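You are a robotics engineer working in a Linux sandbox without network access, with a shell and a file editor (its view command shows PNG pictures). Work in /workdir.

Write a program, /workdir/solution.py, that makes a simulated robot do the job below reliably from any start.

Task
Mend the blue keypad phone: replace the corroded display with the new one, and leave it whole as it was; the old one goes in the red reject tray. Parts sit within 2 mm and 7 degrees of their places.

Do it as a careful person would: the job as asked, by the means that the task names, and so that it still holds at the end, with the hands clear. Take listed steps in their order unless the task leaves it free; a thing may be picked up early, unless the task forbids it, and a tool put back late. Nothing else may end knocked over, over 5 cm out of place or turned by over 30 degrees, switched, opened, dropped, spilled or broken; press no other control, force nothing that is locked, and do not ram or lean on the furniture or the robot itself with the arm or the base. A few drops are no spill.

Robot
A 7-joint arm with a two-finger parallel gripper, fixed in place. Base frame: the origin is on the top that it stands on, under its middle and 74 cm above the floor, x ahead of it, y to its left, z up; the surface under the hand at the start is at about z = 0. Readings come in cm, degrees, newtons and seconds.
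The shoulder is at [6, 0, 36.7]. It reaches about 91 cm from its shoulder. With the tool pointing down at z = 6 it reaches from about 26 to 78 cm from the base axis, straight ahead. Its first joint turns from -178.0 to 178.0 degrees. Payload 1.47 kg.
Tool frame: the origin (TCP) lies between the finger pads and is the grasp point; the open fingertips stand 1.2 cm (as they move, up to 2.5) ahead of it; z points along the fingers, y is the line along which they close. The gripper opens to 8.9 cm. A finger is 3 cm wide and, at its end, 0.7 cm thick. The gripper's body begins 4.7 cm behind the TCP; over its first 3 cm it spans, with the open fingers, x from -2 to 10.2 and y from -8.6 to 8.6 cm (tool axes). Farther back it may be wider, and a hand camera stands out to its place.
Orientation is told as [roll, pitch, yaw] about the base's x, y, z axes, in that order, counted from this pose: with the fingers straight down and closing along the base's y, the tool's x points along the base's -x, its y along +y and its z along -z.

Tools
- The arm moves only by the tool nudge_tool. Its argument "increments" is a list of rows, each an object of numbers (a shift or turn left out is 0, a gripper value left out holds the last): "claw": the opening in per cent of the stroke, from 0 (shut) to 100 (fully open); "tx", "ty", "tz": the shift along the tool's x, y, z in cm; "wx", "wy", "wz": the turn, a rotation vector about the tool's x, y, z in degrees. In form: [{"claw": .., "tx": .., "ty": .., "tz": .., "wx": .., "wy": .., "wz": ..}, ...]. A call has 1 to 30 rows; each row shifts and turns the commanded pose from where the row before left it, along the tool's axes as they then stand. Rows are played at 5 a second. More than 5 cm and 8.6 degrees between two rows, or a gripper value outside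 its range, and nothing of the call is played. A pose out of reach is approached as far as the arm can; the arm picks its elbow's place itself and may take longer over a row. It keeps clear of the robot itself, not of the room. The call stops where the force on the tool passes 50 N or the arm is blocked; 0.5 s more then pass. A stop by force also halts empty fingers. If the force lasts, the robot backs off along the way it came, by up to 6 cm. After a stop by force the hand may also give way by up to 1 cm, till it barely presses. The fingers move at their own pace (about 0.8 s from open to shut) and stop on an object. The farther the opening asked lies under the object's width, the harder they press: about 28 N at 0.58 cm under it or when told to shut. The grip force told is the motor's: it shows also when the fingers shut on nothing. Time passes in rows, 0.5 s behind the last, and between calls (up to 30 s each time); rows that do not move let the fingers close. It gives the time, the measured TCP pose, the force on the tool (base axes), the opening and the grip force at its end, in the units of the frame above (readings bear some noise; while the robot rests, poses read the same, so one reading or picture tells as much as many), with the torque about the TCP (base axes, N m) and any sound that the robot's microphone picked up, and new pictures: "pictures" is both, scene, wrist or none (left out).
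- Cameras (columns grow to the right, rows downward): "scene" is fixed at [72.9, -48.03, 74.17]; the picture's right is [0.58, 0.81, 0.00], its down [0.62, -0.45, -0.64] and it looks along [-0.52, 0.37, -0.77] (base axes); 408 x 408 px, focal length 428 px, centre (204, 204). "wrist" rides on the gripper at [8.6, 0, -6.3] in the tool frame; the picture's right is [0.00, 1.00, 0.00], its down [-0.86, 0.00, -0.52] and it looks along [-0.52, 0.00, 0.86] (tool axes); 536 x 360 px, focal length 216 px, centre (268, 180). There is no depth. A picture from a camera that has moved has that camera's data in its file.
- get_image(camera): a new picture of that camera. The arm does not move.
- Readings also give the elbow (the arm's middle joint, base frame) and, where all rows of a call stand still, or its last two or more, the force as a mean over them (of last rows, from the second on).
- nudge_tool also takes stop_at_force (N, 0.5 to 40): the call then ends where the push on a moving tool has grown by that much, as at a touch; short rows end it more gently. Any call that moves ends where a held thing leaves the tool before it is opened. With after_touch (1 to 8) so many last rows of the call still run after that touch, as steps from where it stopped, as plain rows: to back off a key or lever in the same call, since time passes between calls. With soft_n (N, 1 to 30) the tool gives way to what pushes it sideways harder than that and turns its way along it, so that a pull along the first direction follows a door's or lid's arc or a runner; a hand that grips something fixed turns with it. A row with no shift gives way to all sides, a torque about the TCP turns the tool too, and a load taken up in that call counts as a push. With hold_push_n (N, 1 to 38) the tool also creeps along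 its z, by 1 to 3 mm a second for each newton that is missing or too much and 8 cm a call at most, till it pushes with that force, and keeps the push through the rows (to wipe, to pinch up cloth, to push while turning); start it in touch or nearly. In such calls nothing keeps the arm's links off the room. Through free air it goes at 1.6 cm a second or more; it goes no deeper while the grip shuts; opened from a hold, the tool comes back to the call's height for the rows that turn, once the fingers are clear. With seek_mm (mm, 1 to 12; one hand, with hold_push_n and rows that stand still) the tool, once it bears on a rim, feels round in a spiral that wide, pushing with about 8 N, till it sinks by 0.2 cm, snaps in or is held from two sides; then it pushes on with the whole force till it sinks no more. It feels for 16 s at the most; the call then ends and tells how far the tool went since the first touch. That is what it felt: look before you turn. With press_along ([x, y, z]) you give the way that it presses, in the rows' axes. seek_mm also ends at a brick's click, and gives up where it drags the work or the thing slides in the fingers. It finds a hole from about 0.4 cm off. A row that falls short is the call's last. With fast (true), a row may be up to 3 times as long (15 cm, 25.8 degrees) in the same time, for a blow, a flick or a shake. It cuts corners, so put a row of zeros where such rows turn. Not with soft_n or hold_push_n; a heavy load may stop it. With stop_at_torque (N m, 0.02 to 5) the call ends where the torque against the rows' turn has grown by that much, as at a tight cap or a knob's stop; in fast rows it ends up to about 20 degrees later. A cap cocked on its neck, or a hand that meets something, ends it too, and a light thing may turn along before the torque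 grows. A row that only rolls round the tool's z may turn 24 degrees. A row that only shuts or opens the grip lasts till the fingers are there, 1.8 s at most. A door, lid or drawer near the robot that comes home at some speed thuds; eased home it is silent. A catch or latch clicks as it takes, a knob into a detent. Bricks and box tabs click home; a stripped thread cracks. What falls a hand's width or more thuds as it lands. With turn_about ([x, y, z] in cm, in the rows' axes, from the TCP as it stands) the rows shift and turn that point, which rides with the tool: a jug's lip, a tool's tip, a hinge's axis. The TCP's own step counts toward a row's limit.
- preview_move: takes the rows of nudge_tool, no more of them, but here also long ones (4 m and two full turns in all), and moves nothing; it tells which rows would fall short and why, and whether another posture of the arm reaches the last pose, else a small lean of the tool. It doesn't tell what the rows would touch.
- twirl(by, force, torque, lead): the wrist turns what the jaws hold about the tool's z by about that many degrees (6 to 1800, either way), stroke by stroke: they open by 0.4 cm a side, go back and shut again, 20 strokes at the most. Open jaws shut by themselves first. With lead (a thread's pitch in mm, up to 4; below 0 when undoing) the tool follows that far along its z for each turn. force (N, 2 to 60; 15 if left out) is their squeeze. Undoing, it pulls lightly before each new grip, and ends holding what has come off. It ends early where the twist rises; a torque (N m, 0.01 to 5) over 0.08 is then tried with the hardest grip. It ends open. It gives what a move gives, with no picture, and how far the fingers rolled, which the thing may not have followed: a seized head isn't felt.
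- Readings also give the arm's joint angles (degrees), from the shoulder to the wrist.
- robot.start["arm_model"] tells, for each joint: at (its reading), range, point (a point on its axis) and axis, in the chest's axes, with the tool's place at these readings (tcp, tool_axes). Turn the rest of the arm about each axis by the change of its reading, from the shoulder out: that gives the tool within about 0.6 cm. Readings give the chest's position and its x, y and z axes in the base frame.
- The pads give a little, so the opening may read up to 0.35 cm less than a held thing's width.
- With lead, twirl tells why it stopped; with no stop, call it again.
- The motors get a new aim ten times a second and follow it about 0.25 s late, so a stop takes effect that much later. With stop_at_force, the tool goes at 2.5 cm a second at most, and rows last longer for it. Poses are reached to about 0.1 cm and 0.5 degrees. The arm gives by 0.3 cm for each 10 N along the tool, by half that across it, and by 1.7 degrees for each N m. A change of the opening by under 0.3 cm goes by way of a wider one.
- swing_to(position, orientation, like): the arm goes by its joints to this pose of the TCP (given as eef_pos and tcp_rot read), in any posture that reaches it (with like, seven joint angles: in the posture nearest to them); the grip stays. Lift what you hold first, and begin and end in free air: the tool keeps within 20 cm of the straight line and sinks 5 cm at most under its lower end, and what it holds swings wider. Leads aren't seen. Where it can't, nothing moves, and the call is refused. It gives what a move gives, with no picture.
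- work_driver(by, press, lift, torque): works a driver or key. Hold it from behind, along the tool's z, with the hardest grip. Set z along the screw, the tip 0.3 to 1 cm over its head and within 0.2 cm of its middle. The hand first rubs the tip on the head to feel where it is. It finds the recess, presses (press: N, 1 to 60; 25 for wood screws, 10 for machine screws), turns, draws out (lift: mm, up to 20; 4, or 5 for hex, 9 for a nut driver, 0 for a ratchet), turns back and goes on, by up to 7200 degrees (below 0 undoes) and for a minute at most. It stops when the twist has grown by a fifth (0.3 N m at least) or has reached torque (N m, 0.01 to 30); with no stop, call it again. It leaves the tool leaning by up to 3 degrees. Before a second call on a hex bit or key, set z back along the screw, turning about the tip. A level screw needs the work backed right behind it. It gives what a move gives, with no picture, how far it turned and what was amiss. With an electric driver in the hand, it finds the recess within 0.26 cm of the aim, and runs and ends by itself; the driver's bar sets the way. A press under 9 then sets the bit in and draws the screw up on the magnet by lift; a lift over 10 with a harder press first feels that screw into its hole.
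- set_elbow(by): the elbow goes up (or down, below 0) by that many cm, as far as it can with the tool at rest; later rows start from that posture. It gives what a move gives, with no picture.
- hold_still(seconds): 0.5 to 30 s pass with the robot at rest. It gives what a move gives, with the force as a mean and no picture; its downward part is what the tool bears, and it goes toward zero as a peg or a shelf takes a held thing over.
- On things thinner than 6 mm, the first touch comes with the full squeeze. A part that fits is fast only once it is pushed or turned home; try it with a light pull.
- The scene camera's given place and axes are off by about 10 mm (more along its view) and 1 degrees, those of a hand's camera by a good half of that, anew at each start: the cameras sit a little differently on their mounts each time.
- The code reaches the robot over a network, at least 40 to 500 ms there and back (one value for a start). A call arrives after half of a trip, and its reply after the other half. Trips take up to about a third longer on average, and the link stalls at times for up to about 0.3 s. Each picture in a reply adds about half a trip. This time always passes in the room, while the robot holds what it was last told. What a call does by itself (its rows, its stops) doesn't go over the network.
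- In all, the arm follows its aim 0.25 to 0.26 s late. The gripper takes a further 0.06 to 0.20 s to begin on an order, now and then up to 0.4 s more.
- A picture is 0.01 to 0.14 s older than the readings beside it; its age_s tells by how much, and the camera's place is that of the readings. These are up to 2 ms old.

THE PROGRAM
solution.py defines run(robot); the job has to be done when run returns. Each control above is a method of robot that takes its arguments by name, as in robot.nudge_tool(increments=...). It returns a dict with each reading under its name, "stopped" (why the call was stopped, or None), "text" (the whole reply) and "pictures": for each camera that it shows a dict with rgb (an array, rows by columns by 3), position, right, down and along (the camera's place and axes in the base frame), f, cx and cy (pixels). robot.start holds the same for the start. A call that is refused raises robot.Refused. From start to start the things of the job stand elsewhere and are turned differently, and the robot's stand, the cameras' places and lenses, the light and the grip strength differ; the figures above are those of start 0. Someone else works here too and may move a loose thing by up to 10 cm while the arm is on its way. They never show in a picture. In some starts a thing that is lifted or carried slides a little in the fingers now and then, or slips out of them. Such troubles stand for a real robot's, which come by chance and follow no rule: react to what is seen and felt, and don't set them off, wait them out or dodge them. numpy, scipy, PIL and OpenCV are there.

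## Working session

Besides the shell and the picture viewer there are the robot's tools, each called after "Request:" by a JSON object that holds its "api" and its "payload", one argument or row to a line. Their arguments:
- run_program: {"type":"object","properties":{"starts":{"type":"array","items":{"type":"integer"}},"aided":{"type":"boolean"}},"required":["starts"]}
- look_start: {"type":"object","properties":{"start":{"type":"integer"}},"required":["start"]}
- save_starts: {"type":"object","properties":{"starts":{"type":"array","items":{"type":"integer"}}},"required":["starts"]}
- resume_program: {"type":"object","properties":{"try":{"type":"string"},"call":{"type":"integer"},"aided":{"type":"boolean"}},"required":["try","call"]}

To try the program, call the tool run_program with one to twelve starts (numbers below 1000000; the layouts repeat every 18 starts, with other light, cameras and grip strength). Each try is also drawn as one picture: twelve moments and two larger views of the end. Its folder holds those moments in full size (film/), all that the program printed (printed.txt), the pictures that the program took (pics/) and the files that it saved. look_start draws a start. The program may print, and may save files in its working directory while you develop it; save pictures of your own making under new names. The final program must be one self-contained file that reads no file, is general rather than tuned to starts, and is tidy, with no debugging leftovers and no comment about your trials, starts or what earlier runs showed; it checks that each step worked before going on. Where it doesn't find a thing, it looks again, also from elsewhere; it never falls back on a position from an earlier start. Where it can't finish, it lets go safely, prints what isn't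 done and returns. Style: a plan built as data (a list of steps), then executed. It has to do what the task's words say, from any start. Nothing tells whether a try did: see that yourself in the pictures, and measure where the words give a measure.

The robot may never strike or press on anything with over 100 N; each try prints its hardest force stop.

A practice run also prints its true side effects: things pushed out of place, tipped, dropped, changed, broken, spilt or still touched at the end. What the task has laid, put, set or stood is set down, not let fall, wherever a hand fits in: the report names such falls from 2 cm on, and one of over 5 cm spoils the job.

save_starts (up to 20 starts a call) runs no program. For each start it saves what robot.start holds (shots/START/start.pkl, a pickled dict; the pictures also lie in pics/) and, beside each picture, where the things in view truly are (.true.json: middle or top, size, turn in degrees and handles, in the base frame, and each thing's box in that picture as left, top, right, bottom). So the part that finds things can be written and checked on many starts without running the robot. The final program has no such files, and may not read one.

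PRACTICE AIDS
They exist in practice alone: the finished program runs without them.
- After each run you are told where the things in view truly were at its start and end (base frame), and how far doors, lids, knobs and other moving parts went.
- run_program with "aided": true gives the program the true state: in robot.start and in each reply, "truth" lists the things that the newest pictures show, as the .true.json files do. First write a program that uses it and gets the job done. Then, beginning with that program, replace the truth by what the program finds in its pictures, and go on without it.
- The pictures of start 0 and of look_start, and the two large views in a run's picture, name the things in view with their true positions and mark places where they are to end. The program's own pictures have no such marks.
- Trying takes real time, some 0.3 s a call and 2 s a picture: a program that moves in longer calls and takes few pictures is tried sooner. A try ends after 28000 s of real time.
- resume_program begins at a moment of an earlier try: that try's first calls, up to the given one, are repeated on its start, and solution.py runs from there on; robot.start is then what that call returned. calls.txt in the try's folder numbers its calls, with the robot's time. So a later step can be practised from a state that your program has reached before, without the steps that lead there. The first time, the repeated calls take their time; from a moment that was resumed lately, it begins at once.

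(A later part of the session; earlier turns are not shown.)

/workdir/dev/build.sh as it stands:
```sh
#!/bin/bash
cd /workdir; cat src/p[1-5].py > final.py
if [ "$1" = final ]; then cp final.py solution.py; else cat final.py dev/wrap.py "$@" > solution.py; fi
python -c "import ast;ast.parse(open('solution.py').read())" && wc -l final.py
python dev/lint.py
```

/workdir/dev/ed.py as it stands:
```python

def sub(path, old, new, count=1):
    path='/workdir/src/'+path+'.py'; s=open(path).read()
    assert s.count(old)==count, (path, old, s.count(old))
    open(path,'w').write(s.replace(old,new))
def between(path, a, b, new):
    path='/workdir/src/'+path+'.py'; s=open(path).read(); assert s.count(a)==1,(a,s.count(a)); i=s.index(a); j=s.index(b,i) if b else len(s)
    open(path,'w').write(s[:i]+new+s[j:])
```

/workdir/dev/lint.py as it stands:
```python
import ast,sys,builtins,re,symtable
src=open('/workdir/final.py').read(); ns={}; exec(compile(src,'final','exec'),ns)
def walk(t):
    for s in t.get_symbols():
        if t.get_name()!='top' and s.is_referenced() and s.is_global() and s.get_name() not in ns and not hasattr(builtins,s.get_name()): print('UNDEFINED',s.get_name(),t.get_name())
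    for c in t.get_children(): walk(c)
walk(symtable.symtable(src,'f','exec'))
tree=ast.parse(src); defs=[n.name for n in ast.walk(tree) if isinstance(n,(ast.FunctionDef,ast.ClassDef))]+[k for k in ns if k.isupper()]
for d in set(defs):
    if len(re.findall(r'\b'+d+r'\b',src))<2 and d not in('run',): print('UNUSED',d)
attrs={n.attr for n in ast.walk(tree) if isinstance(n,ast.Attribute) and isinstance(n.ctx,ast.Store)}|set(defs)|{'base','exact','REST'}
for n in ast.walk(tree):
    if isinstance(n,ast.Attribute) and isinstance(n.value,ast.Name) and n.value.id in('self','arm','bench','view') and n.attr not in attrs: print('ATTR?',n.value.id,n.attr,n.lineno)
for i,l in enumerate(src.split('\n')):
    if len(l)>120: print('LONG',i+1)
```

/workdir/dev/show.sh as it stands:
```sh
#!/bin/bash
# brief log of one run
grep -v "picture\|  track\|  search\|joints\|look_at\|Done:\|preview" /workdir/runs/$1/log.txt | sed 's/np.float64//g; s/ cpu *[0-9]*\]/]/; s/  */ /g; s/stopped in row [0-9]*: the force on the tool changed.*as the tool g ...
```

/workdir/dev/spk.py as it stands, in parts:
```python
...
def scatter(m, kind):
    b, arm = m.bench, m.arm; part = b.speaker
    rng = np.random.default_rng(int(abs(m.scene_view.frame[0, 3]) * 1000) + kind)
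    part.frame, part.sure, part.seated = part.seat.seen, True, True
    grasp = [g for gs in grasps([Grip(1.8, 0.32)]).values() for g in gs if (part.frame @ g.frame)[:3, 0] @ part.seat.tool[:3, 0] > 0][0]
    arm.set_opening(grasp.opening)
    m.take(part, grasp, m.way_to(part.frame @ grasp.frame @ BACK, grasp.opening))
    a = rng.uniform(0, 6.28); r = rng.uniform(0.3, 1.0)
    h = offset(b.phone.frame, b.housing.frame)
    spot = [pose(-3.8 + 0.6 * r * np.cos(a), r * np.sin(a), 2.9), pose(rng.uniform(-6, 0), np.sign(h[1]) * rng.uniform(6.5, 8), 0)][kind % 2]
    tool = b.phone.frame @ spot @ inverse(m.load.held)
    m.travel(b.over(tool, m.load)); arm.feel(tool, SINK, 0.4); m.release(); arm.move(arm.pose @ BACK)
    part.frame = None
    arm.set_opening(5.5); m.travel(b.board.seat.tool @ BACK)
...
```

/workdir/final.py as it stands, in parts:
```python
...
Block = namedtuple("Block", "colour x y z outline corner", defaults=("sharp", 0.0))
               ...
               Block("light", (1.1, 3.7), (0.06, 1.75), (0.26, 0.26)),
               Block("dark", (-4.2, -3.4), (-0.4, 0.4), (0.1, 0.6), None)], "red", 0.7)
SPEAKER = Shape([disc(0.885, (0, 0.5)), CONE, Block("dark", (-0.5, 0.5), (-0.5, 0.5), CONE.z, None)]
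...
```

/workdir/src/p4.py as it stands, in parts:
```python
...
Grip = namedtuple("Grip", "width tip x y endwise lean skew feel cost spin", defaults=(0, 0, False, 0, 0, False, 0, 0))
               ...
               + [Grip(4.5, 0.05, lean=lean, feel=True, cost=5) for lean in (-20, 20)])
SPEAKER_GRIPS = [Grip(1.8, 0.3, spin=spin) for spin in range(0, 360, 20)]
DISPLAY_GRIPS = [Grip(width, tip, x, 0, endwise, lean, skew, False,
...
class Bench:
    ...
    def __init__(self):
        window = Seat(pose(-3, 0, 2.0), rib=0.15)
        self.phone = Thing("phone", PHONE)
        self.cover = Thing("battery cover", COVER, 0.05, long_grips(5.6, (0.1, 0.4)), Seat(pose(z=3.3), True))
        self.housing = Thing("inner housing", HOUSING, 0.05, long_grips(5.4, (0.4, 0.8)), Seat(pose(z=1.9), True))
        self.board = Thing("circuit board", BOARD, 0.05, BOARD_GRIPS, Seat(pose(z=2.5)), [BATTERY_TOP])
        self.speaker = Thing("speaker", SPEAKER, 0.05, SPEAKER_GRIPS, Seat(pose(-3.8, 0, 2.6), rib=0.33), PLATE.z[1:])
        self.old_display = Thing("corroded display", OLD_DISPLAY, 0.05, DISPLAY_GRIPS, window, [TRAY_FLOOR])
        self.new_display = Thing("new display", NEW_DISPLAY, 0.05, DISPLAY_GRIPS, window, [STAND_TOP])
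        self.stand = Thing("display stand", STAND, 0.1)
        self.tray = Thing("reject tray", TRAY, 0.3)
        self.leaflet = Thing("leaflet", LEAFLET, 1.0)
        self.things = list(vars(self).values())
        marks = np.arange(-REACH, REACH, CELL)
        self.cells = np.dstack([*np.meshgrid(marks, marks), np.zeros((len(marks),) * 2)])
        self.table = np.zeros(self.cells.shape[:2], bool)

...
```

Request:
{"api": "run_program", "payload": {
  "starts": [1,7,16,9],
  "aided": true
}}

```text
start 1: the program ran to its end; ended at 403 s after 343 calls; force stops 0; side effects: none; picture: runs/070_start1/film.png
truly, at the start (base frame, cm): new display middle [6.0, -16.9, 1.6], turned 163.0 degrees; grey inner housing middle [17.7, -24.7, 2.7], turned 135.0 degrees; blue battery cover middle [17.7, -24.7, 3.7], turned 135.0 degrees; tray top [33.6, -44.7, 0.4], turned 114.0 degrees
truly, at the end (base frame, cm): keypad middle [15.8, -22.9, 2.2], turned 135.0 degrees; new display middle [6.0, -16.9, 1.6], turned 163.0 degrees; red circuit board middle [17.6, -24.7, 2.7], turned 134.0 degrees; round speaker middle [22.4, -15.8, 0.3], turned 1.0 degrees; purple keypad-phone battery middle [25.9, -13.8, 1.7], turned 135.0 degrees; phone fascia middle [17.7, -24.7, 2.2], turned 135.0 degrees; grey inner housing middle [27.2, -15.0, 0.9], turned 135.0 degrees; blue battery cover middle [36.9, -29.0, 0.4], turned 135.0 degrees; corroded display middle [19.8, -26.9, 2.2], turned 135.0 degrees; tray top [33.6, -44.7, 0.4], turned 114.0 degrees; small parts board middle [6.0, -16.9, 0.7], turned 163.0 degrees; red reject tray middle [33.6, -44.7, 1.0], turned 114.0 degrees; leaflet middle [1.9, -40.6, 13.3], turned 135.0 degrees
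SPK (-3.73 -0.92 2.80 yaw -1.2 tilt 0) B (0.16 -0.01 2.50 yaw -1.2 tilt 0) c 165
Trying again: the fingers did not close on the speaker.
SPK (-3.73 0.07 2.60 yaw -122.2 tilt 0) B (0.16 -0.01 2.50 yaw -0.2 tilt 0) c 284
Stopped: the part slipped out of the fingers.
Not done:

start 7: the program ran to its end; ended at 202 s after 163 calls; force stops 0; side effects: none; picture: runs/070_start7/film.png
truly, at the start (base frame, cm): new display middle [-2.7, -19.6, 1.6], turned 163.0 degrees; phone fascia middle [10.6, -24.7, 2.2], turned 135.0 degrees; grey inner housing middle [10.6, -24.7, 2.7], turned 135.0 degrees; blue battery cover middle [10.6, -24.7, 3.7], turned 135.0 degrees; tray top [27.5, -44.9, 0.4], turned 123.0 degrees; leaflet middle [0.2, -44.7, 13.3], turned 135.0 degrees; red reject tray middle [27.5, -44.9, 1.0], turned 123.0 degrees; small parts board middle [-2.7, -19.6, 0.7], turned 163.0 degrees
truly, at the end (base frame, cm): new display middle [-2.7, -19.6, 1.6], turned 163.0 degrees; red circuit board middle [10.5, -24.7, 2.7], turned 134.0 degrees; round speaker middle [13.3, -27.5, 2.9], turned 136.0 degrees; purple keypad-phone battery middle [23.2, -18.2, 1.7], turned 135.0 degrees; phone fascia middle [10.6, -24.7, 2.2], turned 135.0 degrees; grey inner housing middle [24.4, -19.4, 0.9], turned 135.0 degrees; blue battery cover middle [33.8, -33.3, 0.4], turned 135.0 degrees; corroded display middle [12.7, -26.9, 2.2], turned 135.0 degrees; tray top [27.5, -44.9, 0.4], turned 123.0 degrees; small parts board middle [-2.7, -19.6, 0.7], turned 163.0 degrees; leaflet middle [0.2, -44.7, 13.3], turned 135.0 degrees; red reject tray middle [27.5, -44.9, 1.0], turned 123.0 degrees
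Stopped: the fingers did not close on the speaker.
Not done:

start 16: the program ran to its end; ended at 173 s after 164 calls; force stops 0; side effects: none; picture: runs/070_start16/film.png
truly, at the start (base frame, cm): new display middle [56.5, 7.8, 1.6], turned -32.0 degrees; phone fascia middle [35.0, 10.0, 2.2], turned 0.0 degrees; grey inner housing middle [35.0, 10.0, 2.7], turned 0.0 degrees; blue battery cover middle [35.0, 10.0, 3.7], turned 0.0 degrees; tray top [16.5, 14.2, 0.4], turned 15.0 degrees; leaflet middle [35.0, 32.4, 13.3], turned 0.0 degrees; small parts board middle [56.5, 7.8, 0.7], turned -32.0 degrees; red reject tray middle [16.5, 14.2, 1.0], turned 15.0 degrees
truly, at the end (base frame, cm): new display middle [56.5, 7.8, 1.6], turned -32.0 degrees; red circuit board middle [35.1, 10.0, 2.7], turned 0.0 degrees; round speaker middle [31.2, 9.9, 2.9], turned 2.0 degrees; purple keypad-phone battery middle [36.7, -3.5, 1.7], turned 0.0 degrees; phone fascia middle [35.0, 10.0, 2.2], turned 0.0 degrees; grey inner housing middle [34.9, -3.5, 0.9], turned 0.0 degrees; blue battery cover middle [51.4, -3.5, 0.4], turned 0.0 degrees; red reject tray middle [16.5, 14.2, 1.0], turned 15.0 degrees; leaflet middle [35.0, 32.4, 13.3], turned 0.0 degrees; small parts board middle [56.5, 7.8, 0.7], turned -32.0 degrees
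Stopped: the fingers did not close on the speaker.
Not done:

start 9: the program ran to its end; ended at 213 s after 192 calls; force stops 0; side effects: none; picture: runs/070_start9/film.png
truly, at the start (base frame, cm): new display middle [24.3, -4.7, 1.6], turned -125.0 degrees; phone fascia middle [24.7, 17.7, 2.2], turned -135.0 degrees; grey inner housing middle [24.7, 17.7, 2.7], turned -135.0 degrees; blue battery cover middle [24.7, 17.7, 3.7], turned -135.0 degrees; tray top [34.0, 34.5, 0.4], turned -135.0 degrees; red reject tray middle [34.0, 34.5, 1.0], turned -135.0 degrees
truly, at the end (base frame, cm): new display middle [24.3, -4.7, 1.6], turned -125.0 degrees; red circuit board middle [24.7, 17.6, 2.7], turned -136.0 degrees; round speaker middle [27.5, 20.3, 2.9], turned -138.0 degrees; purple keypad-phone battery middle [13.9, 26.1, 1.7], turned -135.0 degrees; phone fascia middle [24.7, 17.7, 2.2], turned -135.0 degrees; grey inner housing middle [15.1, 27.3, 0.9], turned -135.0 degrees; blue battery cover middle [40.8, 27.1, 0.4], turned -135.0 degrees; corroded display middle [26.9, 19.8, 2.2], turned -135.0 degrees; tray top [34.0, 34.5, 0.4], turned -135.0 degrees; red reject tray middle [34.0, 34.5, 1.0], turned -135.0 degrees; leaflet middle [48.8, 11.6, 13.3], turned -134.0 degrees; small parts board middle [24.3, -4.7, 0.7], turned -125.0 degrees
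Stopped: the part slipped out of the fingers.
Not done:
```

```bash
cd /workdir && cat > /tmp/e.py <<'EOF'
from ed import *
sub('p4', "[Grip(1.8, 0.3, spin=spin) for spin in range(0, 360, 20)]", "[Grip(1.8, tip, cost=cost, spin=spin) for tip, cost in ((0.2, 0), (0.26, 1))\n                 for spin in range(0, 360, 20)]")
sub('p4', "rib=0.33)", "rib=0.27)")
sub('p1', '''               Block("dark", (-4.2, -3.4)''', '''               Block(None, (-4.9, -2.7), (-1.1, 1.1), (0.1, 0.3), None),
               Block("dark", (-4.2, -3.4)''')
EOF
cd dev && PYTHONPATH=. python /tmp/e.py && cd .. && sed -i 's/Grip(1.8, 0.32)/Grip(1.8, 0.23)/; s/Step(.scatter., 1,/Step("scatter", 3,/' dev/spk.py && dev/build.sh dev/spk.py
```

```text
1803 final.py
```

Request:
{"api": "run_program", "payload": {
  "starts": [7,16,9],
  "aided": true
}}

```text
start 7: the program ran to its end; ended at 490 s after 425 calls; force stops 0; side effects: none; picture: runs/071_start7/film.png
truly, at the start (base frame, cm): new display middle [-2.7, -19.6, 1.6], turned 163.0 degrees; phone fascia middle [10.6, -24.7, 2.2], turned 135.0 degrees; grey inner housing middle [10.6, -24.7, 2.7], turned 135.0 degrees; blue battery cover middle [10.6, -24.7, 3.7], turned 135.0 degrees; tray top [27.5, -44.9, 0.4], turned 123.0 degrees; leaflet middle [0.2, -44.7, 13.3], turned 135.0 degrees; red reject tray middle [27.5, -44.9, 1.0], turned 123.0 degrees; small parts board middle [-2.7, -19.6, 0.7], turned 163.0 degrees
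truly, at the end (base frame, cm): new display middle [-2.7, -19.6, 1.6], turned 163.0 degrees; red circuit board middle [10.5, -24.7, 2.7], turned 135.0 degrees; round speaker middle [12.6, -27.4, 3.1], turned 135.0 degrees; purple keypad-phone battery middle [23.2, -18.3, 1.7], turned 135.0 degrees; phone fascia middle [10.6, -24.7, 2.2], turned 135.0 degrees; grey inner housing middle [24.5, -19.6, 0.9], turned 135.0 degrees; blue battery cover middle [33.8, -33.4, 0.4], turned 135.0 degrees; tray top [27.5, -44.9, 0.4], turned 123.0 degrees; leaflet middle [0.2, -44.7, 13.3], turned 135.0 degrees; red reject tray middle [27.5, -44.9, 1.0], turned 123.0 degrees; small parts board middle [-2.7, -19.6, 0.7], turned 163.0 degrees
SPK (-3.28 0.41 2.80 yaw 0.4 tilt 0) B (0.11 0.01 2.50 yaw 0.4 tilt 0) c 159
Trying again: there is no way to take hold of the speaker.
Trying again: there is no way to take hold of the speaker.
Trying again: there is no way to take hold of the speaker.
Trying again: there is no way to take hold of the speaker.
Trying again: there is no way to take hold of the speaker.
Trying again: there is no way to take hold of the speaker.
Trying again: there is no way to take hold of the speaker.
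Stopped: there is no way to take hold of the speaker.
Not done:

start 16: the program ran to its end; ended at 387 s after 412 calls; force stops 0; side effects: none; picture: runs/071_start16/film.png
truly, at the start (base frame, cm): new display middle [56.5, 7.8, 1.6], turned -32.0 degrees; phone fascia middle [35.0, 10.0, 2.2], turned 0.0 degrees; grey inner housing middle [35.0, 10.0, 2.7], turned 0.0 degrees; blue battery cover middle [35.0, 10.0, 3.7], turned 0.0 degrees; tray top [16.5, 14.2, 0.4], turned 15.0 degrees; leaflet middle [35.0, 32.4, 13.3], turned 0.0 degrees; small parts board middle [56.5, 7.8, 0.7], turned -32.0 degrees; red reject tray middle [16.5, 14.2, 1.0], turned 15.0 degrees
truly, at the end (base frame, cm): new display middle [56.5, 7.8, 1.6], turned -32.0 degrees; red circuit board middle [35.1, 10.0, 2.7], turned 0.0 degrees; round speaker middle [30.8, 10.8, 3.1], turned 0.0 degrees; purple keypad-phone battery middle [36.9, -3.5, 1.7], turned 0.0 degrees; phone fascia middle [35.0, 10.0, 2.2], turned 0.0 degrees; grey inner housing middle [35.1, -3.5, 0.9], turned 0.0 degrees; blue battery cover middle [51.4, -3.4, 0.4], turned 0.0 degrees; tray top [16.5, 14.2, 0.4], turned 15.0 degrees; leaflet middle [35.0, 32.4, 13.3], turned 0.0 degrees; small parts board middle [56.5, 7.8, 0.7], turned -32.0 degrees; red reject tray middle [16.5, 14.2, 1.0], turned 15.0 degrees
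SPK (-4.13 0.82 2.80 yaw -0.1 tilt 0) B (0.17 0.02 2.50 yaw -0.1 tilt 0) c 156
Trying again: there is no way to take hold of the speaker.
Trying again: there is no way to take hold of the speaker.
Trying again: there is no way to take hold of the speaker.
Trying again: there is no way to take hold of the speaker.
Trying again: there is no way to take hold of the speaker.
Trying again: there is no way to take hold of the speaker.
Trying again: there is no way to take hold of the speaker.
Stopped: there is no way to take hold of the speaker.
Not done:

start 9: the program ran to its end; ended at 384 s after 350 calls; force stops 0; side effects: none; picture: runs/071_start9/film.png
truly, at the start (base frame, cm): new display middle [24.3, -4.7, 1.6], turned -125.0 degrees; phone fascia middle [24.7, 17.7, 2.2], turned -135.0 degrees; grey inner housing middle [24.7, 17.7, 2.7], turned -135.0 degrees; blue battery cover middle [24.7, 17.7, 3.7], turned -135.0 degrees; tray top [34.0, 34.5, 0.4], turned -135.0 degrees; red reject tray middle [34.0, 34.5, 1.0], turned -135.0 degrees
truly, at the end (base frame, cm): new display middle [24.3, -4.7, 1.6], turned -125.0 degrees; red circuit board middle [24.7, 17.6, 2.7], turned -135.0 degrees; round speaker middle [19.9, 23.6, 0.3], turned 55.0 degrees; purple keypad-phone battery middle [14.0, 26.0, 1.7], turned -135.0 degrees; phone fascia middle [24.7, 17.7, 2.2], turned -135.0 degrees; grey inner housing middle [15.2, 27.3, 0.9], turned -135.0 degrees; blue battery cover middle [40.6, 27.2, 0.4], turned -136.0 degrees; tray top [34.0, 34.5, 0.4], turned -135.0 degrees; red reject tray middle [34.0, 34.5, 1.0], turned -135.0 degrees; leaflet middle [48.8, 11.6, 13.3], turned -134.0 degrees; small parts board middle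 [24.3, -4.7, 0.7], turned -125.0 degrees
Trying again: the part slipped out of the fingers.
SPK (-3.63 0.40 2.50 yaw -0.8 tilt 13) B (0.12 0.06 2.50 yaw -0.8 tilt 0) c 199
SPK (-3.77 -0.03 2.60 yaw -167.8 tilt 0) B (0.12 0.06 2.50 yaw 0.2 tilt 0) c 281
Trying again: the part slipped out of the fingers.
Trying again: the speaker is not where it was.
Stopped: the speaker is not where it was.
Not done:
```

```bash
cd /workdir && for r in 071_start9 070_start9 070_start1; do echo $r; dev/show.sh $r 170 | grep -B4 "left the tool" | sed 's/yaw [-0-9.]* //g' | cut -c1-150; done; grep -h "opening 1.2" runs/069_*/log.txt | awk '{printf "%s ", $NF}'
```

```text
071_start9
[ 143 c111] reach_in False [-0.12 -0.06 0.02 0.1 0.1 0.06]
[ 143 c112] close_up [-0.04 0.01 0. 0. 0.01 -0.08] vs seen False in tool [ 0.16 -0.07 -2.61 0.15 0.16 179.98] w 6.4
[ 145 c113] opening 4.800000000000001 5.41
[ 148 c114] EVENT None ['heard: pop']
[ 150 c116] EVENT stopped in row 1: the held thing left the tool []
--
[ 361 c285] noted speaker (-3.89 -0.02 2.60 tilt 0.0) TRUE (-3.77 -0.03 2.60 tilt 0)
[ 364 c287] feel False F 2.5 miss [ 0.02 -0.04 -0.01] None
[ 364 c287] reach_in False [-0.02 -0.04 0.01 -0.2 -0.1 -0.06]
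[ 366 c288] opening 1.2000000000000002 1.78
[ 373 c293] EVENT stopped in row 5: the held thing left the tool []
070_start9
[ 203 c162] noted speaker (-3.88 0.03 2.60 tilt 0.0) TRUE (-3.84 0.04 2.60 tilt 0)
[ 207 c164] feel False F 2.5 miss [-0.11 -0.06 0.11] None
[ 208 c165] reach_in False [ 0.13 -0.07 0.03 -0.3 -0.1 -0.04]
[ 209 c166] opening 1.2000000000000002 1.8
[ 210 c167] EVENT stopped in row 4: the held thing left the tool []
070_start1
[ 387 c288] noted speaker (-3.82 0.08 2.60 tilt 0.0) TRUE (-3.73 0.07 2.60 tilt 0)
[ 391 c290] feel False F 2.5 miss [ 0.03 -0.02 0.06] None
[ 393 c292] reach_in False [ 0.1 -0. 0.02 0.1 -0.2 -0.23]
[ 395 c293] opening 1.2000000000000002 1.77
[ 400 c296] EVENT stopped in row 4: the held thing left the tool []
1.8 1.74 1.74 2.0 1.78 1.76 1.85 1.75 2.0 1.72 2.03 1.78 2.0 1.83 1.81 1.79 1.96 1.81 1.78 2.01 1.78 
```

```bash
cd /workdir; ls; wc -l src/*; grep -n "Block(None" src/p1.py; cat dev/build.sh; cat dev/spk.py
```

```text
a.png
b.png
dev
final.py
m_2.png
m_scene.png
m_wrist.png
pics
runs
shots
solution.py
src
start0
  200 src/p1.py
  315 src/p2.py
  299 src/p3.py
  367 src/p4.py
  622 src/p5.py
 1803 total
149:    return Block(None, (-radius, radius), (-radius, radius), z, corner=radius)
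153:    return [Block(None, (x - 0.07, x + 0.07), (-0.65, 0.65), (height, height), "faint")
159:SCREWS = [Block(None, span(7.82 * a, 8.4 * a), span(3.82 * b, 4.4 * b), (0.83, 0.83), corner=0.29)
163:FASCIA = Block(None, (-6.1, 6.1), (-2.7, 2.7), (0.8, 2.0), None)
164:KEYPAD = Block(None, (0.3, 4.9), (-2.1, 2.1), (2.0, 2.5), None)
165:PINS = [Block(None, (x - 0.15, x + 0.15), (y - 0.15, y + 0.15), (2.0, 2.8), None)
175:                 Block(None, (-0.9, -0.06), (-1.9, 1.9), (1.4, 1.9), None),
180:               Block(None, (-4.9, -2.7), (-1.1, 1.1), (0.1, 0.3), None),
191:             [Block(None, (-6, 6), (-4.5, 4.5), (0, 0.4))]
192:             + [Block(None, span(5.6 * a, 6 * a), (-4.5, 4.5), (0, 2.0)) for a in (-1, 1)]
193:             + [Block(None, (-6, 6), span(4.1 * a, 4.5 * a), (0, 2.0)) for a in (-1, 1)])
200:                [Block(None, (-21, 21), (0, 30.5), (-8, 0))], pose(roll=61))
#!/bin/bash
cd /workdir; cat src/p[1-5].py > final.py
if [ "$1" = final ]; then cp final.py solution.py; else cat final.py dev/wrap.py "$@" > solution.py; fi
python -c "import ast;ast.parse(open('solution.py').read())" && wc -l final.py
python dev/lint.py

# practice: take the speaker out of its ring, leave it somewhere, and see whether the program puts it back
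def scatter(m, kind):
    b, arm = m.bench, m.arm; part = b.speaker
    rng = np.random.default_rng(int(abs(m.scene_view.frame[0, 3]) * 1000) + kind)
    part.frame, part.sure, part.seated = part.seat.seen, True, True
    grasp = [g for gs in grasps([Grip(1.8, 0.23)]).values() for g in gs if (part.frame @ g.frame)[:3, 0] @ part.seat.tool[:3, 0] > 0][0]
    arm.set_opening(grasp.opening)
    m.take(part, grasp, m.way_to(part.frame @ grasp.frame @ BACK, grasp.opening))
    a = rng.uniform(0, 6.28); r = rng.uniform(0.3, 1.0)
    h = offset(b.phone.frame, b.housing.frame)
    spot = [pose(-3.8 + 0.6 * r * np.cos(a), r * np.sin(a), 2.9), pose(rng.uniform(-6, 0), np.sign(h[1]) * rng.uniform(6.5, 8), 0)][kind % 2]
    tool = b.phone.frame @ spot @ inverse(m.load.held)
    m.travel(b.over(tool, m.load)); arm.feel(tool, SINK, 0.4); m.release(); arm.move(arm.pose @ BACK)
    part.frame = None
    arm.set_opening(5.5); m.travel(b.board.seat.tool @ BACK)
def tell(m):
    m.look(); _print('SPK', TR(SPEAKER)[5:], 'B', TR(BOARD)[5:], 'c', _S['n'])
_P = _print
def print(*a):
    log('PRINT', *a)
    if not a[0].startswith('Done'): _P(a[0][:80])
PLAN[6:] = [PLAN[6], PLAN[9], SPEAKER_CHECK] + [s for k in range(3) for s in (Step("scatter", 3, scatter, (k,)), Step('tell', 1, tell), SPEAKER_CHECK, Step('tell', 1, tell))]
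```

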